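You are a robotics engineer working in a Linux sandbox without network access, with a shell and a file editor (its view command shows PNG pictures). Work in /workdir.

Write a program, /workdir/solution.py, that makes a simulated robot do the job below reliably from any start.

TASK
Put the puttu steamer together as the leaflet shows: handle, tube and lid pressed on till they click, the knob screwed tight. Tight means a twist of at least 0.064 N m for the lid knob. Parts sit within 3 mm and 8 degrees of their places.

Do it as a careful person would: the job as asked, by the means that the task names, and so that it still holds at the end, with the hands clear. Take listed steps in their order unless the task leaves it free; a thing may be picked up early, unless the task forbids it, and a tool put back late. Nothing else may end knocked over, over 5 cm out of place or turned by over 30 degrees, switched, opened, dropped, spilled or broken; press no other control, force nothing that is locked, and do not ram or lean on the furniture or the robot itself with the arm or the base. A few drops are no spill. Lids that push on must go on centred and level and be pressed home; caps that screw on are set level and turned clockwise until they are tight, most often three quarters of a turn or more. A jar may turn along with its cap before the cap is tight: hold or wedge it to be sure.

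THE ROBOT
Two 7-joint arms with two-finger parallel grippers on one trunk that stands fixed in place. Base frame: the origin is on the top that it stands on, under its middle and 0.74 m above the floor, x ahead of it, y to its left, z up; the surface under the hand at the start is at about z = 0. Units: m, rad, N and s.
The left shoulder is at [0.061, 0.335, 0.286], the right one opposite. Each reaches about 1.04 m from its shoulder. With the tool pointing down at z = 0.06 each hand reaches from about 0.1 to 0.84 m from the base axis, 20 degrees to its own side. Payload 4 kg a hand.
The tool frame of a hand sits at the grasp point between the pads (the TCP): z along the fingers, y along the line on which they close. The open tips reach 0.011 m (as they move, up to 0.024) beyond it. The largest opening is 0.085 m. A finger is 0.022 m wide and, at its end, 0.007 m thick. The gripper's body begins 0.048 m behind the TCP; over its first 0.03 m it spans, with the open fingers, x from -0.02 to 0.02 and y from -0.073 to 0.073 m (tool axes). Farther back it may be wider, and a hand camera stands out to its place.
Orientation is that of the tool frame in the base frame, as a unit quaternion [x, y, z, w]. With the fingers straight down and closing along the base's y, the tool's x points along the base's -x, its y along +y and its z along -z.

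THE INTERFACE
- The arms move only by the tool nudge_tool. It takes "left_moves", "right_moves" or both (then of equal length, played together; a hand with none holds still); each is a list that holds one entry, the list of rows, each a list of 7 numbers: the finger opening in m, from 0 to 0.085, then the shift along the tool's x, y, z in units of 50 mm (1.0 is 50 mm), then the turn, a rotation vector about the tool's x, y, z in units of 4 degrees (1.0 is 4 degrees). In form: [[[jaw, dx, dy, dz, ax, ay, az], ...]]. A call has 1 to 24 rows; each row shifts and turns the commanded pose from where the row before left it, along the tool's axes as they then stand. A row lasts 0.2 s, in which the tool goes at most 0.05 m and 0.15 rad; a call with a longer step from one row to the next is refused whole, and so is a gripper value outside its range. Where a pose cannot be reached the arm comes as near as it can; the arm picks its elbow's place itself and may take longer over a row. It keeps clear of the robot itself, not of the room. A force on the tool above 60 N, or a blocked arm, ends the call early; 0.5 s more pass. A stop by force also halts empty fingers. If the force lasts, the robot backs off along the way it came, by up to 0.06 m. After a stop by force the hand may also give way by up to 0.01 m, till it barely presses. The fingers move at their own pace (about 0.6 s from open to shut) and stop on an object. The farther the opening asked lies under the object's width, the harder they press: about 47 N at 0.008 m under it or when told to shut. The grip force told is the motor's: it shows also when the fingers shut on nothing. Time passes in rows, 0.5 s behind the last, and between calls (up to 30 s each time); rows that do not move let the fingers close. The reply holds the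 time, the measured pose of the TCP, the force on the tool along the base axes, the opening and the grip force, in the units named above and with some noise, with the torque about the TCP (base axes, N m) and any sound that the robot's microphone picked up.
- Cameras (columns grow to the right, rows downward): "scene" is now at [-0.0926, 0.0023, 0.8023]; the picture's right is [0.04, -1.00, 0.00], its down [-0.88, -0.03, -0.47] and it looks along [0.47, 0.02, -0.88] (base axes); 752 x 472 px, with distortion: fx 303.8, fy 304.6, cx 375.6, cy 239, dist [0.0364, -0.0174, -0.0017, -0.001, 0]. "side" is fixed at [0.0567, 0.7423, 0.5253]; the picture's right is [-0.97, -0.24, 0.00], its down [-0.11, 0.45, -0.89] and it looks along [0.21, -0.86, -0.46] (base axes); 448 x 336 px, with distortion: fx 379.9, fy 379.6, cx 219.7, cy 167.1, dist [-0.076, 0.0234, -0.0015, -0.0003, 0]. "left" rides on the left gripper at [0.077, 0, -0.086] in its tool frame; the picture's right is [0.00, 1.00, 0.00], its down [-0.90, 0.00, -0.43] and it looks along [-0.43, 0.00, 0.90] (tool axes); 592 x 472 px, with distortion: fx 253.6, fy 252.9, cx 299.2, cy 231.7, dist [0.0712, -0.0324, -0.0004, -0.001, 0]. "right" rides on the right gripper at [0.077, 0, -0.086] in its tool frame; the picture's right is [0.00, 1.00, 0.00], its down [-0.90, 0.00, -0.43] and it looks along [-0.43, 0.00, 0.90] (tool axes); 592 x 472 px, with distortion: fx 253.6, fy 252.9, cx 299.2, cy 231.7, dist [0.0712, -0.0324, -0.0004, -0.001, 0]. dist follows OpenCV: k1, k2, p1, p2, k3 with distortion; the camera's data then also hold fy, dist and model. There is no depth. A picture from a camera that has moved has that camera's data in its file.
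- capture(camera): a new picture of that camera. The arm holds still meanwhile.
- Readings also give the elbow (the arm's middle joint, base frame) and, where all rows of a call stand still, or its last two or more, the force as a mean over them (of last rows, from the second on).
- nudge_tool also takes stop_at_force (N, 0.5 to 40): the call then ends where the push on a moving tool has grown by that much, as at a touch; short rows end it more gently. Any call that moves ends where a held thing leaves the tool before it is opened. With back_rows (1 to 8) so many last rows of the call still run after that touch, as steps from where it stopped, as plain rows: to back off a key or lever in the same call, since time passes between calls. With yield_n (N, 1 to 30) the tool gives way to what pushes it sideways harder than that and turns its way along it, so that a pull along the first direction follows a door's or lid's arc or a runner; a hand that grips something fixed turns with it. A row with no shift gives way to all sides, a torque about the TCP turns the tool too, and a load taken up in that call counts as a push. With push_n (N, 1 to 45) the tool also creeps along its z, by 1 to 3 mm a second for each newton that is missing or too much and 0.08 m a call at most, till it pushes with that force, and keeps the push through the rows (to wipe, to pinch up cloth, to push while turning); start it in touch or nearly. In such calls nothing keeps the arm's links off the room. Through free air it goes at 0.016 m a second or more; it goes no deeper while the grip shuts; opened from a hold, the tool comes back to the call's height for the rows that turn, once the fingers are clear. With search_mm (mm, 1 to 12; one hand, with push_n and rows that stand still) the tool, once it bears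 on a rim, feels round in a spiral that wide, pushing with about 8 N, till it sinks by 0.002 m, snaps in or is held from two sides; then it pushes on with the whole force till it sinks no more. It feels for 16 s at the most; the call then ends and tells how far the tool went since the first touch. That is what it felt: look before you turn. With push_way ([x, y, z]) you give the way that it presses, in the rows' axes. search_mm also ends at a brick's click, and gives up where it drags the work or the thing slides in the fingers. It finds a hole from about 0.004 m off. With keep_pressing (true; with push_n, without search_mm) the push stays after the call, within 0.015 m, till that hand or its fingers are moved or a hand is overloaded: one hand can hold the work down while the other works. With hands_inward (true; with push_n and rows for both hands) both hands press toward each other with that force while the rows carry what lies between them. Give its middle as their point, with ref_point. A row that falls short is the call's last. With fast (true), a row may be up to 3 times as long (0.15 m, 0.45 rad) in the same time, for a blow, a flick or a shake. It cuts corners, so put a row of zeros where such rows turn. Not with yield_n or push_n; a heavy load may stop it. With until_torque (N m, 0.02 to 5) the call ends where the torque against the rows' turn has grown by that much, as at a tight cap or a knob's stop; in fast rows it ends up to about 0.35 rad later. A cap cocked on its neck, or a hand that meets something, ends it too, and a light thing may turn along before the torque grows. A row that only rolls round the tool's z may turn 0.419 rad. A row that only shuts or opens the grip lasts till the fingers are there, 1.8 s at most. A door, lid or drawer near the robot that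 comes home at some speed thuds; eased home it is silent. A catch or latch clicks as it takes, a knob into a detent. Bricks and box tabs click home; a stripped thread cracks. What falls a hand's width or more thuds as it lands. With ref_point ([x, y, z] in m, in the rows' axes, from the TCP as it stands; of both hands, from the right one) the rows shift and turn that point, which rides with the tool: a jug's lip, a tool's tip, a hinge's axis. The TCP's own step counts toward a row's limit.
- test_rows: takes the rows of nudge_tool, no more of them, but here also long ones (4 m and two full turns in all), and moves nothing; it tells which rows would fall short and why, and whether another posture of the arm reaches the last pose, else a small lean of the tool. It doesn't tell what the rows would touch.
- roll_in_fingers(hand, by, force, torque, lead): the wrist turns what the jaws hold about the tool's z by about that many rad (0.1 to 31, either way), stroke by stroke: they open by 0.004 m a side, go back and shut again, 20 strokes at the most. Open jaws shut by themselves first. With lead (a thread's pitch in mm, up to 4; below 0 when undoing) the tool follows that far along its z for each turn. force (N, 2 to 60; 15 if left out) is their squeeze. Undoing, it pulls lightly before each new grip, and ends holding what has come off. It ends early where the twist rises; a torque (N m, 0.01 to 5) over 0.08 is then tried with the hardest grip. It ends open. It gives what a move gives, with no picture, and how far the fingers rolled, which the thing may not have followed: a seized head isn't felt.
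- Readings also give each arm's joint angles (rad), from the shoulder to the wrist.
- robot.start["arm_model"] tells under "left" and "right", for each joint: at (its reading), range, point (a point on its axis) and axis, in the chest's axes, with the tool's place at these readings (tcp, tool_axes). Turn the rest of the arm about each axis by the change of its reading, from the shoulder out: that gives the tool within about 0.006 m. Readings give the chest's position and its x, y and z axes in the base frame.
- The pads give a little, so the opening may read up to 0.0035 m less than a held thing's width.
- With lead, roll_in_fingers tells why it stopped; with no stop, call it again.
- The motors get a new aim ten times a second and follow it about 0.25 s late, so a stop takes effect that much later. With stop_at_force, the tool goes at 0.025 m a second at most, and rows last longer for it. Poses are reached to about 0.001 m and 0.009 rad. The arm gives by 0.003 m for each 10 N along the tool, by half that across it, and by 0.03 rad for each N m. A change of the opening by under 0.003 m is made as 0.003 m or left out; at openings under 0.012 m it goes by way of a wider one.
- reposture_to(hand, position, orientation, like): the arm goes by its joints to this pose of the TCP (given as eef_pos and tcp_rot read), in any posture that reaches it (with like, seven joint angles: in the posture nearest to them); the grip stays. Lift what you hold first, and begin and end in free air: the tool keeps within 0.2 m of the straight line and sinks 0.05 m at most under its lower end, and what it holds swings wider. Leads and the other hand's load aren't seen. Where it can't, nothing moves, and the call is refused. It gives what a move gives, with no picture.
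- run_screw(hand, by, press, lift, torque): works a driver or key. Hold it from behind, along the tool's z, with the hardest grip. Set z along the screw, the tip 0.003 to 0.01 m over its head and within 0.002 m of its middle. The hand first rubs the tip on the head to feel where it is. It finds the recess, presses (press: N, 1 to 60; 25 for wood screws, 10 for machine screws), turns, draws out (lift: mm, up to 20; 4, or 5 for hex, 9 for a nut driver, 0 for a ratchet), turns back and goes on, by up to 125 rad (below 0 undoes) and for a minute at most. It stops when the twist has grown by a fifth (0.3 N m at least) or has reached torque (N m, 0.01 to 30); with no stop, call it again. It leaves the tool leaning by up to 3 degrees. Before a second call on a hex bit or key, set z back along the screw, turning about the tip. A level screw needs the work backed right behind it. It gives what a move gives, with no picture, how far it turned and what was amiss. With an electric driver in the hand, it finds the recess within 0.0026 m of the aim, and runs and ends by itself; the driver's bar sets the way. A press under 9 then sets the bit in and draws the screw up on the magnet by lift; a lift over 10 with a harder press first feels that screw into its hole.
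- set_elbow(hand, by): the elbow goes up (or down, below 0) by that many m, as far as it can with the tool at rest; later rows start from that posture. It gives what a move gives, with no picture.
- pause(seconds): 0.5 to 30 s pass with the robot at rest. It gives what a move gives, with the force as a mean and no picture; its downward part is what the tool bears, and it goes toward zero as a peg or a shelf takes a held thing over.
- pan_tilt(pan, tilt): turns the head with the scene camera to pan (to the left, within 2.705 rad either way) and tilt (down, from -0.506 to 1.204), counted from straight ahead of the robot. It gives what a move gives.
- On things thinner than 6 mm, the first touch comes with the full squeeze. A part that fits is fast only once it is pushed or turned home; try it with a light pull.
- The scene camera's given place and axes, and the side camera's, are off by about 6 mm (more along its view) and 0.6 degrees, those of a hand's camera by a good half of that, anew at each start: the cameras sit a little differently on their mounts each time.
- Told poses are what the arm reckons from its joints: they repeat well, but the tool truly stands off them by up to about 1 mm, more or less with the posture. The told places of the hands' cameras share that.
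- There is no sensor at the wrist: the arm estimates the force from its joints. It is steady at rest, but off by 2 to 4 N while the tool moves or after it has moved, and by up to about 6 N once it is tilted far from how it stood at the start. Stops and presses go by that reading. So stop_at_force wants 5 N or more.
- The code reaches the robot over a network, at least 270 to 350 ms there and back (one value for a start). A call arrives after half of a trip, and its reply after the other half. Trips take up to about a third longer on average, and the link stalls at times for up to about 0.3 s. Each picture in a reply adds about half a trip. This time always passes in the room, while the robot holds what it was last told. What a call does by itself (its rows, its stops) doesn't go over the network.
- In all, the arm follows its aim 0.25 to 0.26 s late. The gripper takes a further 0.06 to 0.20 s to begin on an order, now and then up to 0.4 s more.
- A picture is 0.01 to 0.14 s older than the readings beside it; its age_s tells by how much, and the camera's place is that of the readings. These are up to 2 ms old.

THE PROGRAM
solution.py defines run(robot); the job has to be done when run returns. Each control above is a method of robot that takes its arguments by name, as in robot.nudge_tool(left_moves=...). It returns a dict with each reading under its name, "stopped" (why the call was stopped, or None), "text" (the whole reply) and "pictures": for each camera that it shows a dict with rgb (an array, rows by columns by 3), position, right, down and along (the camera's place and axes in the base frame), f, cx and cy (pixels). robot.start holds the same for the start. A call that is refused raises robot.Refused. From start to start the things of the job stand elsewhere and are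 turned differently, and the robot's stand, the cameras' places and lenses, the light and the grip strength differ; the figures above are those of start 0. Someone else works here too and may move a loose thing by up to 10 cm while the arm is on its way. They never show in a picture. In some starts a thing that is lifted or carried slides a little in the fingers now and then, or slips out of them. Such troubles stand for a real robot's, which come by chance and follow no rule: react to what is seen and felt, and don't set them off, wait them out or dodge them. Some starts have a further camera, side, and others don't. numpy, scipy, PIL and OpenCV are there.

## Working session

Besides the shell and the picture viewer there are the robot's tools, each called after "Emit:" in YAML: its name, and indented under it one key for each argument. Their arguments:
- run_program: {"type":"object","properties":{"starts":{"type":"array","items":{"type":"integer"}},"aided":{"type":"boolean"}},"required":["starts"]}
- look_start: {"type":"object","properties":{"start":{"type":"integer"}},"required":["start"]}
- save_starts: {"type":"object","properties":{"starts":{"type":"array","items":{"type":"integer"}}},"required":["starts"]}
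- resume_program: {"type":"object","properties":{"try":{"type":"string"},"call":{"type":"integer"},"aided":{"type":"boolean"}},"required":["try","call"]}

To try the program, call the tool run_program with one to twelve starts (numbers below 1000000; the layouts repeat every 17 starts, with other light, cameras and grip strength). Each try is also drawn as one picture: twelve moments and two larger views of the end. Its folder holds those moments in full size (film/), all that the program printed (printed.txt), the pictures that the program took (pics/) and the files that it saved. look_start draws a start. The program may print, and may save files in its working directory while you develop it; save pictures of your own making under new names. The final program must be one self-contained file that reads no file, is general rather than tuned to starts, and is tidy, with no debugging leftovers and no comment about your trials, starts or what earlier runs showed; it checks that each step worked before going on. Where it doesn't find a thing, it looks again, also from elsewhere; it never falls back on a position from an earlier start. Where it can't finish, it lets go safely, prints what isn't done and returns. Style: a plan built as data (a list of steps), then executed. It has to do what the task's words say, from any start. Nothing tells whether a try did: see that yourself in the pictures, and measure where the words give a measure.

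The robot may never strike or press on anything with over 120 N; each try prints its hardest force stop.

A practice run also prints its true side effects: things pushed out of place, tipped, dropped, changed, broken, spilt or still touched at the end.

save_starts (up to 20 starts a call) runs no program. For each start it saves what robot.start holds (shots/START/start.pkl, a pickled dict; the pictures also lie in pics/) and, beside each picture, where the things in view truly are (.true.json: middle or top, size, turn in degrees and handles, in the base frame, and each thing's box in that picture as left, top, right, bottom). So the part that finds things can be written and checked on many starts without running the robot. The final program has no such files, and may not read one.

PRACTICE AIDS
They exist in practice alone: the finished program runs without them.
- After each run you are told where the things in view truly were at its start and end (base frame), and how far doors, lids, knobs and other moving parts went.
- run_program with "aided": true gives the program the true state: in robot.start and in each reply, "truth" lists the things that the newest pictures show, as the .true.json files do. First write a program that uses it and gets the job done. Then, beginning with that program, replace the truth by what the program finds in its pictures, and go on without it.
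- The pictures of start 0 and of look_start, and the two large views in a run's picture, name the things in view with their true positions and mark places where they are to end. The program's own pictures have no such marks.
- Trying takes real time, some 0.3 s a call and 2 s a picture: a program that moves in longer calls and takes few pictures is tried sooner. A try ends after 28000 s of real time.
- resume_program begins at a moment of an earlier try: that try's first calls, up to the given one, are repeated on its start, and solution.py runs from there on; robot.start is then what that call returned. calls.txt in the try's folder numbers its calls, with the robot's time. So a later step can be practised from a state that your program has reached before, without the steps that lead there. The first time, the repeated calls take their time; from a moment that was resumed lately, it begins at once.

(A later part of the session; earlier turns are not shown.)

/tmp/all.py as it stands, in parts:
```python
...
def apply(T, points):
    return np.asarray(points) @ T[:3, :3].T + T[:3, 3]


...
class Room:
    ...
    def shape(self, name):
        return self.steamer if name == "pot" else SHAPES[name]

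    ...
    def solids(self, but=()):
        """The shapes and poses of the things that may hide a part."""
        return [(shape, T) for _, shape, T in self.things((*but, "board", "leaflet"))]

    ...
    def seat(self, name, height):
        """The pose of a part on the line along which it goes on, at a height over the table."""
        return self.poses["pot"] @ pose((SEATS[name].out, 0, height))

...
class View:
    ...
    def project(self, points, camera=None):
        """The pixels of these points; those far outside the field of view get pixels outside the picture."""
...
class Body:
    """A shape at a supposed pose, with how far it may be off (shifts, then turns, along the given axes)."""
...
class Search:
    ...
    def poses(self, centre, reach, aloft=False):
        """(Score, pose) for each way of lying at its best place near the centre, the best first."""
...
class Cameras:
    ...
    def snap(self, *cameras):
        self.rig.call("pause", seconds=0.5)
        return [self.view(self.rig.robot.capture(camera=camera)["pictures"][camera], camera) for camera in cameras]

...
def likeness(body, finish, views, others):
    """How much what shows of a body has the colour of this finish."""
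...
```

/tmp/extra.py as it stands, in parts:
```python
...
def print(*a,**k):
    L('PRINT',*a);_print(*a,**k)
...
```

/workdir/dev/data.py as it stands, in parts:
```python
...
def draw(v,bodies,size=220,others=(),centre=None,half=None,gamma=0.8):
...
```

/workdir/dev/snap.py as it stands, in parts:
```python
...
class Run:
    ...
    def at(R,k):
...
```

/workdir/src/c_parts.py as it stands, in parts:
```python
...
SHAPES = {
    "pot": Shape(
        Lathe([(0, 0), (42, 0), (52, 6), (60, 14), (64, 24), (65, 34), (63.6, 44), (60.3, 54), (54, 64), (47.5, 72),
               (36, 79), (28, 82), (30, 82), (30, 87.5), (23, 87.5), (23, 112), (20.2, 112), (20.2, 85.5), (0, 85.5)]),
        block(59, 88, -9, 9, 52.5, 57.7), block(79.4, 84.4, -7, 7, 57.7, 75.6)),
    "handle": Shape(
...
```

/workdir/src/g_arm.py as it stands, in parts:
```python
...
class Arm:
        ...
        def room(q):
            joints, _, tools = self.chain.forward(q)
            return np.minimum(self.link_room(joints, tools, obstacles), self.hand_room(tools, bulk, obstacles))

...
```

```bash
cd /workdir; cat dev/spy.py dev/exp_knob.py dev/lg.sh dev/snap.py; cat src/h_view.py
```

```text
# ==== practice logging only ====
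import pickle, time, traceback
KEY={'pot':'puttu pot','handle':'pot handle','ring':'gasket ring','disc':'steam disc','tube':'puttu tube','sleeve':'wooden grip sleeve','lid':'tube lid','knob':'lid knob','leaflet':'puttu steamer leaflet'}
np.set_printoptions(precision=1,suppress=True,linewidth=200)
class S:
    n=0;t=0;truth={};views=[];snaps=[];depth=0;job=None;log=open('log.txt','w');replies=[];stop=None
def L(*a):
    S.log.write(f'{S.n:3d} {S.t:4.0f} '+' '*S.depth+' '.join(str(x) for x in a)+'\n');S.log.flush()
class Proxy:
    def __init__(p,r):
        p.r=r;p.Refused=r.Refused;p.start=r.start;p.note(r.start)
    def note(p,r):
        for t in r.get('truth') or []:
            for k,n in KEY.items():
                if n==t['name']: S.truth[k]=dict(t,at=S.n)
        S.t=r.get('time_s',S.t)
    def __getattr__(p,name):
        def f(**k):
            S.n+=1
            try: r=getattr(p.r,name)(**k)
            except p.Refused as e: L('REFUSED',name,str(e)[:200]);raise
            p.note(r);S.replies.append((S.n,name,k,{a:b for a,b in r.items() if a not in('pictures','truth')}))
            extra={a:b for a,b in r.items() if not a.startswith(('left_','right_','chest','head','text','truth','pictures','time_s')) and b and 'joints allow' not in a}
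            opts={a:b for a,b in k.items() if a in('stop_at_force','push_n','search_mm','by')}
            if extra or opts:
                h=k.get('hand') or ('left' if 'left_moves' in k else 'right')
                L(' >',name,h,opts,f"z {r[h+'_eef_pos'][2]*1e3:.1f} F",np.array(r[h+'_ft_force']),f"w {r[h+'_gripper_width']*1e3:.1f}",str(extra)[:420]) if h+'_eef_pos' in r else L(name,extra)
            return r
        return f
def err(name,T):
    t=S.truth.get(name)
    if not t: return ''
    if name=='pot':
        yaw=t['yaw']*DEG;c=np.array(t['centre'])-0.0115*heading(yaw)
        return f"e{(T[:2,3]-c[:2])*1e3} yaw{wrap(np.arctan2(T[1,0],T[0,0])-yaw)/DEG:+.1f}"+('' if t['at']>=S.n-1 else '(old)')
    return f"e{(apply(T,SHAPES[name].centre)-t['centre'])*1e3} tilt {angle_between(T[:3,2],Z)/DEG:.1f}/{t['tilt']:.1f}"+('' if t['at']>=S.n-1 else '(old)')
def bname(b): return next((k for k,s in SHAPES.items() if s is b.shape),'pot')
def bdesc(b):
    if b is None: return 'None'
    n=bname(b);return f"{n} s{b.support:.2f} w{b.weakest:.2f} l{b.likeness:.2f} ev{b.evidence:.0f} lead{min(b.lead,999):.0f} @{b.centre*1e3} "+(err(n,b.T) if n in KEY and n!='leaflet' else '')
_view=Cameras.view
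def view(self,picture,camera):
    v=_view(self,picture,camera);v.index=len(S.views)
    S.views.append(dict(n=S.n,camera=camera,told=v.told,balls=np.float32(v.balls),picture={k:x for k,x in picture.items() if k!='rgb'},truth=dict(S.truth)));return v
Cameras.view=view
def pack(a):
    if isinstance(a,View): return ('view',a.index)
    if isinstance(a,Arm): return ('arm',a.hand)
    if isinstance(a,(list,tuple)) and a and isinstance(a[0],View): return ('views',[v.index for v in a])
    return tuple(a) if isinstance(a,tuple) else a
def state():
    j=S.job;r=j.room
    return dict(n=S.n,poses=dict(r.poses),mounted=dict(r.mounted),boards=list(r.boards),table=(r.back,r.right,r.left),mounts=dict(j.eyes.mounts),truth=dict(S.truth),
        readings={k:v for k,v in j.rig.readings.items() if k not in('pictures','truth')},loads=[a.load and (a.load.name,a.load.place,tuple(a.load.grasp)) for a in j.rig.arms])
def wrapm(cls,name,after=None,snap=False,show=True):
    f=getattr(cls,name)
    def g(self,*a,**k):
        if snap: S.snaps.append(dict(state(),what=name,args=[pack(x) for x in a],kw=k,extra=(self.name,pack(self.views),self.shunned) if cls is Search else None))
        tag=f'#{len(S.snaps)-1}' if snap else ''
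        if show: L(name,tag,*[x for x in a if isinstance(x,str)],*[x.hand for x in a if isinstance(x,Arm)],f'cpu{time.process_time():.0f}')
        S.depth+=1
        try: r=f(self,*a,**k)
        except Trouble as e:
            if not getattr(e,'told',0): L('!! TROUBLE',e);e.told=1
            raise
        finally: S.depth-=1
        if after: after(self,r,tag,*a,**k)
        return r
    setattr(cls,name,g)
_fit=fit;last=[]
def fit(bodies,views,*a,**k):
    _fit(bodies,views,*a,**k);last[:]=bodies
    if S.showfit: L('.',' | '.join(bdesc(b) for b in bodies if bname(b)!='board'),len(views))
S.showfit=False
def loud(cls,name):
    f=getattr(cls,name)
    def g(*a,**k):
        old,S.showfit=S.showfit,True
        try: return f(*a,**k)
        finally: S.showfit=old
    setattr(cls,name,g)
def quiet(f):
    def g(*a,**k):
        old,S.showfit=S.showfit,False
        try: return f(*a,**k)
        finally: S.showfit=old
    return g
best_fit=quiet(best_fit)
for m in ('gauge','confirm','examine','calibrate'): loud(Eyes,m)
_find=Search.find
wrapm(Search,'find',lambda s,r,tag,*a,**k:s.name!='board' and L('find',tag,s.name,len(s.views),'->',bdesc(r)),True,False)
_spied=Search.find;_measure=Search.measure
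def measure(self,*a,**k):
    Search.find=_find
    try: return _measure(self,*a,**k)
    finally: Search.find=_spied
Search.measure=measure
wrapm(Search,'measure',lambda s,r,tag,*a,**k:L('meas',tag,s.name,len(s.views),'->',bdesc(r)),True,False)
for m in ('gauge','confirm'): wrapm(Eyes,m,None,True)
wrapm(Eyes,'examine',lambda s,r,tag,name,*a:L(' =',r,s.room.mounted[name][:3,3]*1e3 if r else ''),True)
wrapm(Eyes,"stirs",lambda s,r,*a:L(" =",r),True);wrapm(Eyes,"mistaken",lambda s,r,*a:r and L(" MISTAKEN"),False,False)
wrapm(Eyes,'calibrate',lambda s,r,*a:L('mounts',*[(c,untwist(T)*np.r_[[1e3]*3,[1/DEG]*3]) for c,T in s.mounts.items()]))
for m in ('locate','inspect','roam'): wrapm(Eyes,m)
wrapm(Hands,'close_on',lambda s,r,tag,arm,grasp,T:L(f'  held {arm.hand} w{arm.width*1e3:.1f}/{grasp.width*1e3:.1f} lean{angle_between(grasp.tool[:3,2],-Z)/DEG:.0f} tilt{angle_between(arm.tool[:3,2],-Z)/DEG:.0f} off',untwist(inverse(T@grasp.tool)@arm.tool)[:3]*1e3),False,False)
for m in ('hand_over','set_down'): wrapm(Hands,m)
wrapm(Hands,'choose',None,True,False)
wrapm(Job,'roomy_turn',lambda s,r,tag:L('turn',round(r/DEG)),False,False)
for m in ('recover','engage'): wrapm(Job,m)
ATTEMPTS=3
_carry=carry_out
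def carry_out(job,step):
    S.job=job;L('=====',step.text,f'cpu{time.process_time():.0f}');return _carry(job,step)
_print=print
def print(*a,**k):
    L('PRINT',*a);_print(*a,**k)
_run=run
def run(robot):
    try: _run(Proxy(robot))
    except Exception: L(traceback.format_exc());raise
    finally: pickle.dump(dict(views=S.views,snaps=S.snaps,replies=S.replies,start={k:v for k,v in robot.start.items() if k!='pictures'}),open('spy.pkl','wb'))


def screw_exp(self,name):
    self.put_on(name)
    room, grasp = self.room, grasps(name)[0]
    tools = room.poses["pot"] @ room.mounted[name] @ SPINS @ grasp.tool
    with self.working(grasp, tools, "stack", rolling=True) as arm:
        self.hands.close_on(arm, grasp, pose((room.poses["pot"] @ room.mounted[name])[:3, 3], frame(Z, arm.tool[:3, :3] @ grasp.tool[0, :3])))
        def show(tag,r=None):
            self.rig.robot.capture(camera=arm.hand);self.rig.robot.capture(camera='scene')
            L('EXP',tag,*[f"{k} {S.truth[k]['yaw']:.0f}" for k in('knob','lid','tube','pot')],S.truth['knob']['centre'][2],'M',arm.reading('torque')[2],'ff',arm.reading('finger_force'))
        show('start')
        for by,force,torque,lead in EXP:
            k=dict(by=by,force=force)
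            if torque: k['torque']=torque
            if lead: k['lead']=lead
            r=self.rig.call("roll_in_fingers", hand=arm.hand, **k);show(k)
        arm.aim=None;arm.grip(grasp.opening)
    self.eyes.inspect(name)
EXP=[(15,15,0.1,1),(4,15,0.1,1),(3,15,0.1,1),(3,15,0.1,1),(3,15,0.1,1),(3,15,0.07,1),(3,15,0.1,1),(3,15,0.1,1),(3,15,0.1,0),(3,15,None,1),(2,15,0.15,1),(2,15,0.2,1),(2,15,0.3,1),(2,15,0.5,1),(2,15,0.8,1),(2,15,1.5,1)]
PLAN[-2]=Step("knob experiment",screw_exp,("knob",))
#!/bin/bash
# compact view of a run's log: lg.sh folder [from] [to]
sed 's/lead999//g; s/l1.00 //g; s/nudge_tool //; s/stopped in row [0-9]* ([a-z]* hand): the force on the tool changed by as much.*/TOUCH/; s/stop_at_force/saf/; s/  */ /g' /workdir/runs/$1/log.txt | awk -v a=${2:-0} -v b=${3:-99999} '$1>=a && $1<=b' | cut -c1-${W:-210}
"""Rebuild the state of a spied run:  R=Run(folder); j,s,args=R.at(k)"""
exec(open('/workdir/dev/data.py').read())
from PIL import Image
class Run:
    def __init__(R,folder):
        R.folder=folder=glob.glob(f'/workdir/runs/{folder}')[-1];R.__dict__.update(pickle.load(open(folder+'/spy.pkl','rb')))
    def view(R,i,mounts):
        d=R.views[i];rgb=np.array(Image.open(R.file(d)).convert('RGB'))
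        v=View(dict(d['picture'],rgb=rgb),d['camera'],d['told'],mounts,np.float64(d['balls']));v.rgb=rgb;v.name=f"{d['n']} {d['camera']}";v.truth=d['truth'];return v
    def file(R,d):
        if d['n']==0: return f"{R.folder}/pics/000_{d['camera']}.png"
        fs=sorted((int(f.split('/')[-1].split('_')[0]),f) for f in glob.glob(R.folder+'/pics/*.png') if '/000_' not in f)
        f=fs[[r[0] for r in R.replies if r[1]=='capture'].index(d['n'])][1];assert d['camera'] in f;return f
    def at(R,k):
        s=R.snaps[k];j=Job.__new__(Job);j.room=r=Room();j.rig=Rig(types.SimpleNamespace(start=R.start),r);j.eyes=Eyes(j.rig);j.hands=Hands(j.rig,j.eyes)
        j.rig.readings.update(s['readings']);r.back,r.right,r.left=s['table'];r.boards=list(s['boards']);j.eyes.mounts.update(s['mounts'])
        for n,T in s['mounted'].items(): r.mount(n,T)
        r.poses=dict(s['poses'])
        for a,l in zip(j.rig.arms,s['loads']): a.load=l and Load(l[0],l[1],Grasp(*l[2]))
        def un(a):
            if isinstance(a,tuple) and a and isinstance(a[0],str):
                return R.view(a[1],j.eyes.mounts) if a[0]=='view' else [R.view(i,j.eyes.mounts) for i in a[1]] if a[0]=='views' else j.rig.arms[HANDS.index(a[1])]
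            return a
        if s['extra']: j.search=Search(r,s['extra'][0],un(s['extra'][1]),s['extra'][2])
        return j,s,[un(a) for a in s['args']]
def desc(b): return 'None' if b is None else f"s{b.support:.2f} w{b.weakest:.2f} l{b.likeness:.2f} ev{b.evidence:.0f} @{b.centre*1e3} tilt{angle_between(b.T[:3,2],Z)/DEG:.1f}"


# ---------------------------------------------------------------- pictures

class View:
    """A picture with its camera's data and the robot's balls as they then stood."""

    def __init__(self, picture, camera, told, mounts, balls):
        self.camera, self.told, self.mounts = camera, told, mounts
        self.image = cv2.GaussianBlur(picture["rgb"].astype(np.float32), (0, 0), 0.6)
        self.size = np.array(self.image.shape[1::-1])
        self.focal = np.array([picture["f"], picture.get("fy", picture["f"])])
        self.centre = np.array([picture["cx"], picture["cy"]])
        self.lens = np.array(picture.get("dist", np.zeros(5)), float)
        self.balls = balls[length(balls[:, :3] - apply(told, -5 * MM * Z)) > balls[:, 3] + 16 * MM]

    pose = property(lambda self: self.told @ self.mounts[self.camera])
    eye = property(lambda self: self.pose[:3, 3])

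    def project(self, points, camera=None):
        """The pixels of these points; those far outside the field of view get pixels outside the picture."""
        p = apply(inverse(self.pose if camera is None else camera), points)
        x, y = np.moveaxis(p[..., :2] / np.maximum(p[..., 2:], 1e-4), -1, 0)
        r = np.minimum(x * x + y * y, 2.5)
        k1, k2, p1, p2, k3 = self.lens
        gain = 1 + r * (k1 + r * (k2 + r * k3))
        x, y = np.clip(x, -2, 2), np.clip(y, -2, 2)
        bent = (x * gain + 2 * p1 * x * y + p2 * (r + 2 * x * x), y * gain + p1 * (r + 2 * y * y) + 2 * p2 * x * y)
        return np.stack(bent, -1) * self.focal + self.centre

    def rays(self, pixels):
        K = np.array([[self.focal[0], 0, self.centre[0]], [0, self.focal[1], self.centre[1]], [0, 0, 1]])
        flat = cv2.undistortPoints(np.array(pixels, float).reshape(-1, 1, 2), K, self.lens).reshape(-1, 2)
        return unit(np.c_[flat, np.ones(len(flat))] @ self.pose[:3, :3].T)

    def onto(self, pixels, height):
        """Where the rays through these pixels meet a level plane."""
        rays = self.rays(pixels)
        return self.eye + rays * (height - self.eye[2]) / np.minimum(rays[:, 2:], -0.02)

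    def shows(self, points, border=4):
        """Which points are in the picture and not behind the robot."""
        pixels = self.project(points)
        inside = ((pixels > border) & (pixels < self.size - 1 - border)).all(-1)
        return inside & ~screened(points, self.eye, self.balls)

    @staticmethod
    def sample(layer, pixels, way=cv2.INTER_LINEAR, border=cv2.BORDER_CONSTANT):
        return cv2.remap(layer, np.ascontiguousarray(pixels, np.float32), None, way, borderMode=border)

    def contrast(self):
        """The change of colour from pixel to pixel that makes a clear edge."""
        grain = np.median(length(np.diff(self.image[::4], axis=1)))
        return max(0.1 * np.percentile(self.image[::4, ::4], 70), 5 * grain)

    def spread_out(self, measure):
        """A layer over the whole picture, from a measure taken at every third pixel."""
        pixels = np.stack(np.meshgrid(*(np.arange(1, side + 1, 3) for side in self.size)), -1)
        coarse = np.float32(measure(pixels.reshape(-1, 2))).reshape(pixels.shape[:2])
        return cv2.resize(coarse, None, fx=3, fy=3)[:self.size[1], :self.size[0]]

    def unmasked(self):
        """One where the picture shows something other than the robot."""
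        offsets = self.balls[:, :3] - self.eye
        cones = np.cos(np.arcsin(np.minimum((self.balls[:, 3] + 3 * MM) / length(offsets), 0.9)) + 0.015)
        axes = np.float32(unit(offsets) / cones[:, None]).T
        return self.spread_out(lambda pixels: (np.float32(self.rays(pixels)) @ axes).max(1) < 1)

    def within(self, low, high):
        """One where the picture looks onto the table's plane between two corners."""
        def inside(pixels):
            places = self.onto(pixels, 0)[:, :2]
            return ((places > low) & (places < high)).all(1)
        return self.spread_out(inside)

    def cover(self, shape, T):
        """One inside the rough outline of a shape."""
        layer = np.zeros(self.size[::-1], np.float32)
        for corners in shape.corners:
            hull = cv2.convexHull(np.int32(np.round(self.project(apply(T, corners)))))
            cv2.fillConvexPoly(layer, hull, 1)
            cv2.polylines(layer, [hull], True, 1, 4)
        return layer

    def finishes(self):
        """For each finish, how much each pixel looks like it; the table's green sets the white balance."""
        red, green, blue = np.moveaxis(np.log(cv2.GaussianBlur(self.image, (0, 0), 0.6) + 4), -1, 0)
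        pink, warm, light = (red + blue) / 2 - green, (red - blue) / 2, (red + green + blue) / 3
        table = (self.unmasked * self.within((0, -0.55), (0.65, 0.6)) > 0.9) & (warm < 0.15)
        table = table & (pink < np.percentile(pink[table], 10) + 0.04) if table.sum() > 500 else pink < -0.08
        pink, warm = (layer - np.median(layer[table]) if table.any() else layer for layer in (pink, warm))
        cool, grey, red = 1 - ramp(warm, 0.13, 0.2), ramp(pink, 0.04, 0.09), pink + warm
        ground = (1 - cool * grey) * (1 - ramp(red, 0.43, 0.5)) * self.unmasked
        shade = blurred(ground * light, 24) + 0.02 * np.average(light, weights=ground + 1e-6)
        light = light - shade / (blurred(ground, 24) + 0.02)
        orange = ramp(red + 0.25 * np.minimum(light, 0), 0.46, 0.58)
        brown = ramp(red - 0.1 * light, 0.46, 0.54) * np.maximum(ramp(-light, 0.05, 0.35), orange)
        found = {"table": cool * (1 - grey), "orange": orange, "brown": brown * (1 - 0.4 * orange),
                 "board": (1 - cool) * (1 - brown) * ramp(light, -1.0, -0.6), "paper": cool * grey,
                 "steel": cool * grey * (0.5 + 0.5 * ramp(light, -0.7, -0.3)),
                 "black": np.maximum(cool * grey * (0.5 + 0.5 * ramp(-light, 0.0, 0.35)),
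                                     ramp(-light, 0.8, 1.2) * (1 - ramp(red, 0.38, 0.48)))}
        return {name: np.float32(layer) for name, layer in found.items()}


def ramp(x, low, high):
    return np.clip((x - low) / (high - low), 0, 1)


def blurred(layer, width):
    small = cv2.resize(np.float32(layer), None, fx=0.25, fy=0.25, interpolation=cv2.INTER_AREA)
    return cv2.resize(cv2.GaussianBlur(small, (0, 0), width / 4), layer.shape[::-1])


def screened(points, eye, balls, margin=1.5 * MM):
    """Which points have one of the balls between them and the eye."""
    centres, way = balls[:, :3] - eye, points - eye
    along = np.clip(unit(way) @ centres.T, 0, length(way)[:, None])
    off = np.sum(centres ** 2, 1) - 2 * along * (unit(way) @ centres.T) + along ** 2
    return (off < (balls[:, 3] + margin) ** 2).any(1)
```

```bash
cd /workdir; W=190 dev/lg.sh 029_start2 52 | grep -v '^\S* \S* \. ' | head -70; echo ......; W=190 dev/lg.sh 029_start2 52 | grep  '^\S* \S* \. ' | tail -24
```

```text
 57 141 confirm #20 pot cpu61
 57 141 . pot s0.49 w0.49 ev306 @[ 232.6 -110.8 56.2] e[0.5 0.1] yaw-0.2 1
 59 146 > right {'saf': 9} z 116.2 F [ 0.5 -1.4 -0.3] w 70.1 {}
 60 148 held right w45.6/46.0 lean25 tilt25 off [-0.4 0.1 -0.3]
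 63 153 locate pot cpu61
 66 156 meas #21 pot 1 -> pot s0.49 w0.49 l0.50 ev273 lead36 @[ 237.8 -106.1 56. ] e[-0.1 -1.1] yaw-0.2
 70 164 meas #22 pot 2 -> pot s0.51 w0.49 l0.57 ev602 lead154 @[ 237.8 -106.1 56. ] e[-0.2 -1.1] yaw-0.2
 70 164 turn 0
 70 164 ===== set the handle on its tab cpu66
 70 164 locate handle cpu66
 74 174 meas #23 handle 1 -> handle s0.55 w0.55 l0.58 ev200 lead44 @[ 268.4 -455. 21.9] e[-0.6 -1. 0.9] tilt 3.1/0.0
 77 181 meas #24 handle 2 -> handle s0.51 w0.50 l0.52 ev314 lead119 @[ 267.8 -454.9 20.5] e[-1.2 -0.9 -0.5] tilt 1.8/0.0
 77 181 meas #25 sleeve 2 -> sleeve s0.52 w0.52 ev106 lead34 @[ 321. -266.9 36. ] e[0. 1.1 1. ] tilt 16.5/15.0
 77 181 meas #26 lid 2 -> lid s0.52 w0.51 l0.53 ev100 lead92 @[ 228.7 -295.7 21.8] e[-0.3 1.3 0.8] tilt 0.5/0.0
 77 181 meas #27 knob 2 -> knob s0.49 w0.34 l0.48 ev55 lead66 @[ 401.8 -349.4 21.7] e[-0.2 0.6 0.7] tilt 1.0/0.0
 83 195 confirm #29 handle cpu73
 83 195 . handle s0.52 w0.50 ev465 @[ 268.3 -454.2 21.1] e[-0.7 -0.2 0.1] tilt 0.5/0.0 3
 85 199 > right {'saf': 9} z 41.4 F [-0.3 -1.2 0.8] w 46.1 {}
 86 201 held right w25.9/26.0 lean20 tilt20 off [0.1 0.3 0.2]
 99 226 gauge #30 right cpu73
 99 226 . handle s0.36 w0.34 ev75 @[ 337.8 -168.5 130.6] e[-0.2 -0.5 0.6] tilt 0.5/0.0 | pot s0.37 w0.37 ev159 @[ 237.3 -105.3 55.9] e[-0.7 -0.3] yaw-0.4 2
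 99 226 . handle s0.36 w0.34 ev78 @[ 337.9 -168.5 130.7] e[-0.1 -0.5 0.7] tilt 0.5/0.0 | pot s0.38 w0.38 ev181 @[ 237.3 -105.3 55.8] e[-0.7 -0.3] yaw-0.4 2
 99 226 engage right cpu74
103 231 gauge #31 right cpu74
105 237 > right {'saf': 5} z 101.6 F [ 1.3 -0.4 0.4] w 25.9 {}
108 238 gauge #32 right cpu75
108 238 !! TROUBLE the handle or the steamer is not where it was
108 238 PRINT set the handle on its tab: the handle or the steamer is not where it was
108 238 recover cpu76
109 242 locate pot cpu76
115 253 meas #33 pot 1 -> pot s0.51 w0.51 l0.50 ev311 lead68 @[ 238. -105.1 56. ] e[ 0.1 -0. ] yaw-0.5
119 261 meas #34 pot 2 -> pot s0.50 w0.49 l0.55 ev588 @[ 237.7 -105. 56. ] e[-0.3 0.1] yaw-0.4
130 287 gauge #35 right cpu81
130 287 engage right cpu83
134 292 gauge #36 right cpu83
136 298 > right {'saf': 5} z 102.7 F [-0.8 -2.7 -0.5] w 25.9 {}
139 299 gauge #37 right cpu84
139 299 !! TROUBLE the handle or the steamer is not where it was
139 299 PRINT set the handle on its tab: the handle or the steamer is not where it was
139 299 recover cpu85
140 302 locate pot cpu85
146 314 meas #38 pot 1 -> pot s0.55 w0.55 l0.51 ev366 lead84 @[ 236.8 -104.5 56. ] e[-0.3 0.4] yaw+0.4
150 323 meas #39 pot 2 -> pot s0.51 w0.48 l0.54 ev617 @[ 236.8 -104.6 56. ] e[-0.2 0.4] yaw+0.3
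162 352 gauge #40 right cpu90
162 352 engage right cpu91
166 357 gauge #41 right cpu91
168 363 > right {'saf': 5} z 101.8 F [ 2.5 -1.9 0. ] w 25.9 {}
171 364 gauge #42 right cpu93
171 364 !! TROUBLE the handle or the steamer is not where it was
171 364 PRINT set the handle on its tab: the handle or the steamer is not where it was
171 364 ===== take the hands clear cpu94
171 364 set_down right cpu94
175 374 > reposture_to right {} z 113.8 F [-0.7 -0.4 -0.7] w 16.3 {'heard': 'thud'}
176 375 > right {} z 113.8 F [-0.6 -0.4 -0.7] w 0.0 {'stopped': 'stopped in row 1 (right hand): the held thing left the tool; the commanded pose is now the measured one', 'stopped in row 1 (
176 375 !! TROUBLE the handle left the fingers
176 375 PRINT take the hands clear: the handle left the fingers
176 375 recover cpu94
176 375 locate pot cpu94
182 387 meas #43 pot 1 -> pot s0.23 w0.23 l0.50 ev-34 lead17 @[ 240.4 -169.3 56. ] e[-14.7 -13.2] yaw-56.2
182 387 meas #44 pot 1 -> pot s0.24 w0.24 l0.49 ev-29 lead24 @[ 238.6 -167.6 56. ] e[-14.2 -13.1] yaw-71.0
185 396 meas #45 pot 2 -> pot s0.47 w0.42 l0.53 ev309 lead592 @[ 265.3 -157. 56. ] e[-0.8 -1. ] yaw+0.7
187 405 PRINT Not done: set the handle on its tab; press the handle on till it clicks; set the gasket on the neck; push the gasket down onto its ledge; lay the steam disc on the neck; set th
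......
103 231 . handle s0.37 w0.33 ev86 @[ 336.1 -168.7 92. ] e[ 0.1 -0.7 1. ] tilt 0.2/1.0 | pot s0.31 w0.31 ev25 @[ 237.6 -105.1 55.8] e[-0.4 -0.1] yaw-0.4 2
103 231 . handle s0.37 w0.34 ev87 @[ 336. -168.6 91.9] e[-0. -0.6 0.9] tilt 0.2/1.0 | pot s0.32 w0.31 ev31 @[ 237.7 -105.2 55.8] e[-0.2 -0.2] yaw-0.4 2
108 238 . handle s0.39 w0.36 ev106 @[ 336.6 -168.6 81.6] e[-0.4 -0.6 0.6] tilt 0.2/1.0 | pot s0.27 w0.26 ev-57 @[ 237.2 -105.2 55.9] e[-0.7 -0.1] yaw-0.5 2
108 238 . handle s0.39 w0.36 ev105 @[ 336.6 -168.6 81.6] e[-0.4 -0.6 0.6] tilt 0.2/1.0 | pot s0.27 w0.26 ev-57 @[ 237.2 -105.2 55.9] e[-0.7 -0.1] yaw-0.5 2
130 287 . handle s0.34 w0.29 ev51 @[ 336.9 -167.4 130. ] e[-0.1 -0.4 1. ] tilt 0.3/1.0 | pot s0.39 w0.39 ev190 @[ 237. -105.1 55.8] e[-1. -0.1] yaw-0.5 2
130 287 . handle s0.35 w0.30 ev58 @[ 336.7 -167.4 130. ] e[-0.3 -0.4 1. ] tilt 0.3/1.0 | pot s0.37 w0.36 ev145 @[ 236.8 -105. 55.9] e[-1.1 0.1] yaw-0.5 2
134 292 . handle s0.39 w0.34 ev110 @[ 336.2 -168.2 91.9] e[ 0.2 -0.2 0.9] tilt 0.2/1.0 | pot s0.32 w0.32 ev41 @[ 237.1 -105.3 55.8] e[-0.8 -0.1] yaw-0.5 2
134 292 . handle s0.39 w0.35 ev114 @[ 336.2 -168.2 91.8] e[ 0.2 -0.2 0.8] tilt 0.2/1.0 | pot s0.31 w0.31 ev21 @[ 237.3 -105.3 55.9] e[-0.7 -0.2] yaw-0.5 2
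139 299 . handle s0.36 w0.31 ev71 @[ 335.4 -167.8 82. ] e[-0.6 0.2 0. ] tilt 0.3/1.0 | pot s0.28 w0.26 ev-54 @[ 236.7 -105. 56.1] e[-0.3 -0. ] yaw+0.4 2
139 299 . handle s0.39 w0.35 ev106 @[ 335.8 -168. 82.3] e[-0.2 -0. 0.3] tilt 0.2/1.0 | pot s0.29 w0.27 ev-34 @[ 236.5 -104.8 56. ] e[-0.5 0.1] yaw+0.4 2
162 352 . handle s0.34 w0.29 ev56 @[ 334.7 -167.7 130. ] e[-0.3 -0.7 1. ] tilt 0.2/1.0 | pot s0.39 w0.36 ev196 @[ 235.9 -104.8 55.8] e[-1.2 0.1] yaw+0.3 2
162 352 . handle s0.34 w0.29 ev56 @[ 334.5 -167.7 130.1] e[-0.5 -0.7 1.1] tilt 0.2/1.0 | pot s0.38 w0.36 ev180 @[ 235.8 -104.8 55.8] e[-1.3 0.2] yaw+0.3 2
166 357 . handle s0.37 w0.31 ev81 @[ 334.1 -168.4 91.5] e[-0.9 -0.4 0.5] tilt 0.1/1.0 | pot s0.33 w0.32 ev60 @[ 236.1 -104.6 55.8] e[-1. 0.4] yaw+0.3 2
166 357 . handle s0.36 w0.31 ev79 @[ 334.1 -168.4 91.6] e[-0.9 -0.4 0.6] tilt 0.1/1.0 | pot s0.33 w0.32 ev54 @[ 236.1 -104.6 55.8] e[-0.9 0.4] yaw+0.3 2
171 364 . handle s0.36 w0.33 ev74 @[ 335.6 -167.9 81.9] e[-0.4 0.1 0.9] tilt 0.2/1.0 | pot s0.29 w0.29 ev-18 @[ 236.3 -104.5 55.9] e[-0.7 0.5] yaw+0.3 2
171 364 . handle s0.36 w0.33 ev76 @[ 335.6 -167.9 81.9] e[-0.4 0.1 0.9] tilt 0.2/1.0 | pot s0.29 w0.29 ev-13 @[ 236.3 -104.5 55.9] e[-0.7 0.5] yaw+0.3 2
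```

```bash
cd /workdir; export OMP_NUM_THREADS=1 OPENBLAS_NUM_THREADS=1; sed -n 1,200p dev/data.py | cut -c1-220 | head -60; W=190 dev/lg.sh 029_start1 52 | grep -n -A40 "slide the sleeve" | cut -d- -f2- | head -70
```

```text
import sys,glob,pickle,json,time,types
src=''.join(open(f).read() for f in sorted(glob.glob('/workdir/src/*.py')))
open('/tmp/all.py','w').write(src);exec(compile(src,'/tmp/all.py','exec'))
sys.path.insert(0,'/workdir/dev');from sheet import sheet,label
np.set_printoptions(precision=2,suppress=True,linewidth=200)
KEY={'pot':'puttu pot','handle':'pot handle','ring':'gasket ring','disc':'steam disc','tube':'puttu tube','sleeve':'wooden grip sleeve','lid':'tube lid','knob':'lid knob','leaflet':'puttu steamer leaflet'}
class Data:
    def __init__(d,folder,pat='[0-9]*.pkl'):
        d.n=int(folder.split('start')[-1]);d.start=pickle.load(open(f'/workdir/shots/{d.n%17}/start.pkl','rb'))
        d.room=Room();d.rig=Rig(types.SimpleNamespace(start=d.start),d.room);d.eyes=Eyes(d.rig);d.views=[]
        for f in sorted(glob.glob(f'{folder}/{pat}')):
            r=pickle.load(open(f,'rb'));d.rig.readings.update(r['state']);
            (c,p),=r['pictures'].items();v=d.eyes.view(p,c);v.rgb=p['rgb'];v.tag=r.get('tag');v.name=f"{d.n}/{f.split('/')[-1][:-4]}";v.state=r['state']
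            v.truth={k:t for t in r.get('truth',[]) for k,n in KEY.items() if n==t['name']};v.boards=[t for t in r.get('truth',[]) if 'board' in t['name']]
            v.tool=None if c=='scene' else d.rig.arms[HANDS.index(c)].tool
            d.views.append(v)
    def tagged(d,*tags): return [v for v in d.views if v.tag in tags]
def draw(v,bodies,size=220,others=(),centre=None,half=None,gamma=0.8):
    pts=[]
    for b in bodies:
        e=b.edges(v,others)
        if len(e.points): pts.append(v.project(apply(b.T,e.points)))
    uv=np.vstack(pts) if pts else np.array([[299.,232]])
    c=(uv.min(0)+uv.max(0))/2 if centre is None else centre;h=max(np.ptp(uv,axis=0))/2+10 if half is None else half;k=size/2/h
    im=cv2.warpAffine(v.rgb,np.array([[k,0,size/2-k*c[0]],[0,k,size/2-k*c[1]]]),(size,size),flags=cv2.INTER_CUBIC);im=(255*(im/255)**gamma).astype(np.uint8)
    for p,col in zip(pts,[(0,255,0),(255,0,255),(0,255,255)]*5):
        for u in p: cv2.circle(im,tuple(np.round(((u-c)*k+size/2)*16).astype(int)),10,col,-1,cv2.LINE_AA,4)
    return label(im,v.name)
def pot_truth(t):
    yaw=t['yaw']*DEG;return pose(np.array(t['centre'])*(1,1,0)-0.0115*heading(yaw))@turn(Z,yaw)
def calibrated(folder):
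    d=Data(folder)
    for v in d.views:
        if v.tool is not None: v.told=v.tool@LENS
    b=Body(SHAPES['pot'],pot_truth(d.views[0].truth['pot']),UPRIGHT);fit([b],d.tagged('pot','survey','scene'),reaches=(12,10,8,6,5,4,3,2,2),calibrate=True);d.pot=b.T
    return d
def truth_guesses(name,t):
    c=np.array(t['centre']);tilt=t['tilt']*DEG;yaw=t['yaw']*DEG
    if name=='handle': Rs=[rotation(heading(a)*tilt)@rotation(Z*yaw) for a in (np.arange(8)*45*DEG if tilt>2*DEG else [0])]
    else: Rs=[rotation(heading(a)*tilt) for a in (np.arange(18)*20*DEG if 2*DEG<tilt<178*DEG else [0])]
    return [pose(c-R@SHAPES[name].centre,R) for R in Rs]
168:349 659 ===== slide the sleeve onto the tube cpu96
349 659 locate sleeve cpu96
352 666 meas #71 sleeve 1 -> sleeve s0.61 w0.61 ev218 @[ 456.1 -278.5 34.9] e[0.1 0.5 0.9] tilt 11.1/11.0
356 673 meas #72 sleeve 2 -> sleeve s0.60 w0.59 l0.22 ev422 lead562 @[ 455.8 -278.5 34.7] e[-0.2 0.5 0.7] tilt 11.2/11.0
356 673 meas #73 sleeve 1 -> sleeve s0.32 w0.32 l0.22 ev7 lead13 @[ 461.6 -313.4 40.6] e[ 5.6 -34.4 6.6] tilt 100.2/11.0
363 691 find #74 sleeve 1 -> sleeve s0.57 w0.57 l0.58 ev53 @[ 462.7 -283. 26.2] e[ 6.7 -4. -7.8] tilt 12.8/11.0
367 698 meas #75 sleeve 1 -> sleeve s0.64 w0.64 l0.34 ev224 @[ 456.4 -278.6 34.9] e[0.4 0.4 0.9] tilt 11.1/11.0
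371 705 meas #76 sleeve 2 -> sleeve s0.61 w0.58 l0.28 ev423 @[ 456.1 -278.6 34.5] e[0.1 0.4 0.5] tilt 11.2/11.0
371 705 meas #77 knob 2 -> knob s0.57 w0.55 ev129 lead61 @[ 302.4 -213.1 10.4] e[-1.6 0.9 -0.6] tilt 179.2/180.0
376 714 confirm #79 sleeve cpu104
376 714 . sleeve s0.60 w0.58 ev665 @[ 456. -278.5 34.5] e[0. 0.5 0.5] tilt 11.1/11.0 3
378 718 > right {'saf': 9} z 65.0 F [-0.9 1.3 1.6] w 82.4 {}
379 720 held right w59.6/60.0 lean0 tilt11 off [ 0.2 -0. 0.1]
389 741 gauge #80 right cpu109
389 741 . sleeve s0.56 w0.55 ev354 @[315.1 -96.3 309.8] e[0.1 0.7 0.8] tilt 0.3/1.0 | pot s0.45 w0.42 ev514 @[ 366.7 -123.5 119. ] e[-0.7 0.8] yaw+0.1 2
389 741 engage right cpu109
393 745 gauge #81 right cpu109
393 745 . sleeve s0.56 w0.53 ev355 @[315. -95.1 272.4] e[-0. -0.1 0.4] tilt 0.1/0.0 | pot s0.46 w0.43 ev543 @[ 366.4 -123.9 119. ] e[-1. 0.4] yaw+0.1 2
395 750 > right {'saf': 5} z 293.1 F [-0.9 1.8 0.9] w 59.6 {}
398 751 gauge #82 right cpu110
398 751 . sleeve s0.55 w0.54 ev318 @[314.8 -95.1 261.9] e[-0.2 -0.1 0.9] tilt 0.1/0.0 | pot s0.46 w0.44 ev529 @[ 366.4 -123.8 119. ] e[-1. 0.4] yaw+0.1 2
399 758 > right {'saf': 8} z 222.6 F [-0.7 2.1 0.7] w 59.6 {}
400 760 > right {'saf': 8} z 203.3 F [-0.7 1.3 1.6] w 59.6 {}
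401 762 > right {'saf': 6} z 201.3 F [-1.1 1.7 1.9] w 59.6 {'stopped': "TOUCH
407 767 inspect sleeve cpu110
407 767 examine #83 sleeve cpu110
407 767 . pot s0.38 w0.35 ev310 @[ 366.4 -123.5 119. ] e[-0.9 0.6] yaw+0.1 2
407 767 . pot s0.44 w0.40 ev467 @[ 366.4 -123.6 119. ] e[-1. 0.5] yaw+0.2 | sleeve s0.51 w0.50 ev184 @[314.5 -94.3 169.6] e[-0.5 0.7 0.6] tilt 0.4/0.0 2
407 767 . pot s0.42 w0.36 ev406 @[ 366.4 -123.6 119. ] e[-0.9 0.6] yaw+0.1 | sleeve s0.23 w0.13 ev-61 @[315. -94.3 178.5] e[0. 0.7 9.5] tilt 4.6/0.0 2
407 767 . pot s0.39 w0.36 ev301 @[ 366.4 -123.6 119. ] e[-0.9 0.6] yaw+0.1 | sleeve s0.17 w0.10 ev-171 @[315.3 -97. 217.3] e[ 0.3 -2. 48.3] tilt 2.4/0.0 2
407 767 . pot s0.38 w0.36 ev284 @[ 366.4 -123.8 119. ] e[-0.9 0.4] yaw+0.1 | sleeve s0.13 w0.06 ev-249 @[314.7 -96.8 241.1] e[-0.3 -1.8 72.1] tilt 0.9/0.0 2
407 767 . pot s0.38 w0.37 ev269 @[ 366.5 -123.7 119. ] e[-0.9 0.5] yaw+0.1 | sleeve s0.14 w0.13 ev-214 @[315.8 -97. 268. ] e[ 0.8 -2. 99. ] tilt 2.8/0.0 2
407 767 = False 
415 783 examine #84 sleeve cpu111
415 783 . pot s0.41 w0.36 ev421 @[ 366.1 -123.9 119. ] e[-1. 0.5] yaw-0.1 2
415 783 . pot s0.48 w0.43 ev557 @[ 366.1 -124. 118.9] e[-1. 0.3] yaw-0.1 | sleeve s0.50 w0.42 ev154 @[314.5 -94.6 170.4] e[-0.5 0.4 1.4] tilt 0.3/0.0 2
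415 783 . pot s0.45 w0.40 ev499 @[ 366.1 -123.9 119. ] e[-1.1 0.4] yaw-0.1 | sleeve s0.25 w0.24 ev-36 @[314.3 -94.7 182.5] e[-0.7 0.3 13.5] tilt 1.4/0.0 2
415 783 . pot s0.40 w0.35 ev324 @[ 366.2 -123.9 119. ] e[-1. 0.4] yaw-0.1 | sleeve s0.16 w0.15 ev-181 @[314.4 -94.6 216.7] e[-0.6 0.4 47.7] tilt 1.1/0.0 2
415 783 . pot s0.38 w0.34 ev268 @[ 366.2 -123.8 119. ] e[-0.9 0.5] yaw-0.1 | sleeve s0.12 w0.09 ev-260 @[314. -94.4 241.4] e[-1. 0.6 72.4] tilt 4.5/0.0 2
415 783 . pot s0.37 w0.32 ev212 @[ 366.3 -123.8 119. ] e[-0.9 0.6] yaw-0.1 | sleeve s0.08 w0.07 ev-345 @[314.4 -92.3 267.8] e[-0.6 2.7 98.8] tilt 3.6/0.0 2
415 783 = False 
-
210:415 783 PRINT slide the sleeve onto the tube: the sleeve did not stay on
415 783 recover cpu112
415 783 locate pot cpu112
418 788 meas #86 pot 1 -> pot s0.42 w0.42 ev206 lead145 @[ 366.8 -124.1 119. ] e[-0.3 0.2] yaw+0.0
421 797 meas #87 pot 2 -> pot s0.45 w0.42 ev536 lead376 @[ 366.1 -123.9 119. ] e[-0.9 0.5] yaw-0.1
421 797 locate sleeve cpu122
421 797 inspect sleeve cpu122
427 811 examine #88 sleeve cpu122
427 811 . pot s0.46 w0.44 ev597 @[ 366.7 -123.7 118.9] e[-0.5 0.7] yaw-0.0 2
427 811 . pot s0.53 w0.51 ev730 @[ 366.5 -123.7 118.9] e[-0.6 0.7] yaw-0.0 | sleeve s0.58 w0.56 ev213 @[314.6 -94.3 169.6] e[-0.4 0.7 0.6] tilt 0.1/0.0 2
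427 811 . pot s0.49 w0.47 ev668 @[ 366.6 -123.7 118.9] e[-0.5 0.7] yaw-0.0 | sleeve s0.28 w0.28 ev-14 @[314.8 -94.4 183.7] e[-0.2 0.6 14.7] tilt 0.5/0.0 2
427 811 . pot s0.44 w0.42 ev461 @[ 366.7 -123.5 118.9] e[-0.5 0.8] yaw-0.0 | sleeve s0.19 w0.18 ev-144 @[315. -95.5 217.2] e[-0. -0.5 48.2] tilt 2.5/0.0 2
427 811 . pot s0.43 w0.40 ev401 @[ 366.7 -123.6 118.9] e[-0.5 0.8] yaw-0.0 | sleeve s0.10 w0.09 ev-281 @[313.9 -94.8 241.3] e[-1.1 0.2 72.3] tilt 2.2/0.0 2
427 811 . pot s0.42 w0.40 ev396 @[ 366.6 -123.6 118.9] e[-0.5 0.7] yaw-0.0 | sleeve s0.08 w0.06 ev-325 @[311.9 -96.5 266.4] e[-3.1 -1.5 97.4] tilt 4.5/0.0 2
427 811 = False 
427 811 meas #89 sleeve 2 -> None
430 817 find #90 sleeve 1 -> None
430 817 find #91 sleeve 1 -> None
430 817 find #92 sleeve 1 -> None
430 817 roam cpu123
456 855 find #93 sleeve 8 -> None
456 855 find #94 sleeve 8 -> None
456 855 find #95 sleeve 8 -> None
456 855 !! TROUBLE the sleeve is nowhere to be seen
234:456 855 PRINT slide the sleeve onto the tube: the sleeve is nowhere to be seen
456 855 recover cpu125
456 855 locate pot cpu125
459 860 meas #96 pot 1 -> pot s0.51 w0.51 ev342 @[ 365.8 -124. 118.9] e[-1.3 0.6] yaw-0.2
```

```bash
cd /workdir; export OMP_NUM_THREADS=1 OPENBLAS_NUM_THREADS=1; cat > /tmp/a.py <<'E'
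exec(open('/workdir/dev/snap.py').read())
R=Run('029_start2');j,s,args=R.at(32);arm,views=args
ims=[]
for v in views:
    b=Body(SHAPES['pot'],j.room.poses['pot']);h=Body(SHAPES['handle'],arm.held)
    ims.append(draw(v,[b,h],420,[(SHAPES['handle'],arm.held)]))
R=Run('029_start1');j,s,args=R.at(88);name,views=args
for v in views:
    b=Body(SHAPES['sleeve'],j.room.seat('sleeve',0.14));ims.append(draw(v,[b],420,half=110))
    print(likeness(b,'brown',[v],j.room.solids()))
    p=v.project(apply(b.T,b.shape.centre)[None])[0].astype(int);print(v.rgb[p[1]-3:p[1]+3,p[0]-3:p[0]+3].mean((0,1)))
cv2.imwrite('/tmp/a.png',np.vstack([np.hstack(ims[:2]),np.hstack(ims[2:])])[...,::-1])
E
python /tmp/a.py
```

```text
0.15190151
[101.    95.03  74.58]
0.15160143
[68.28 66.08 56.11]
```

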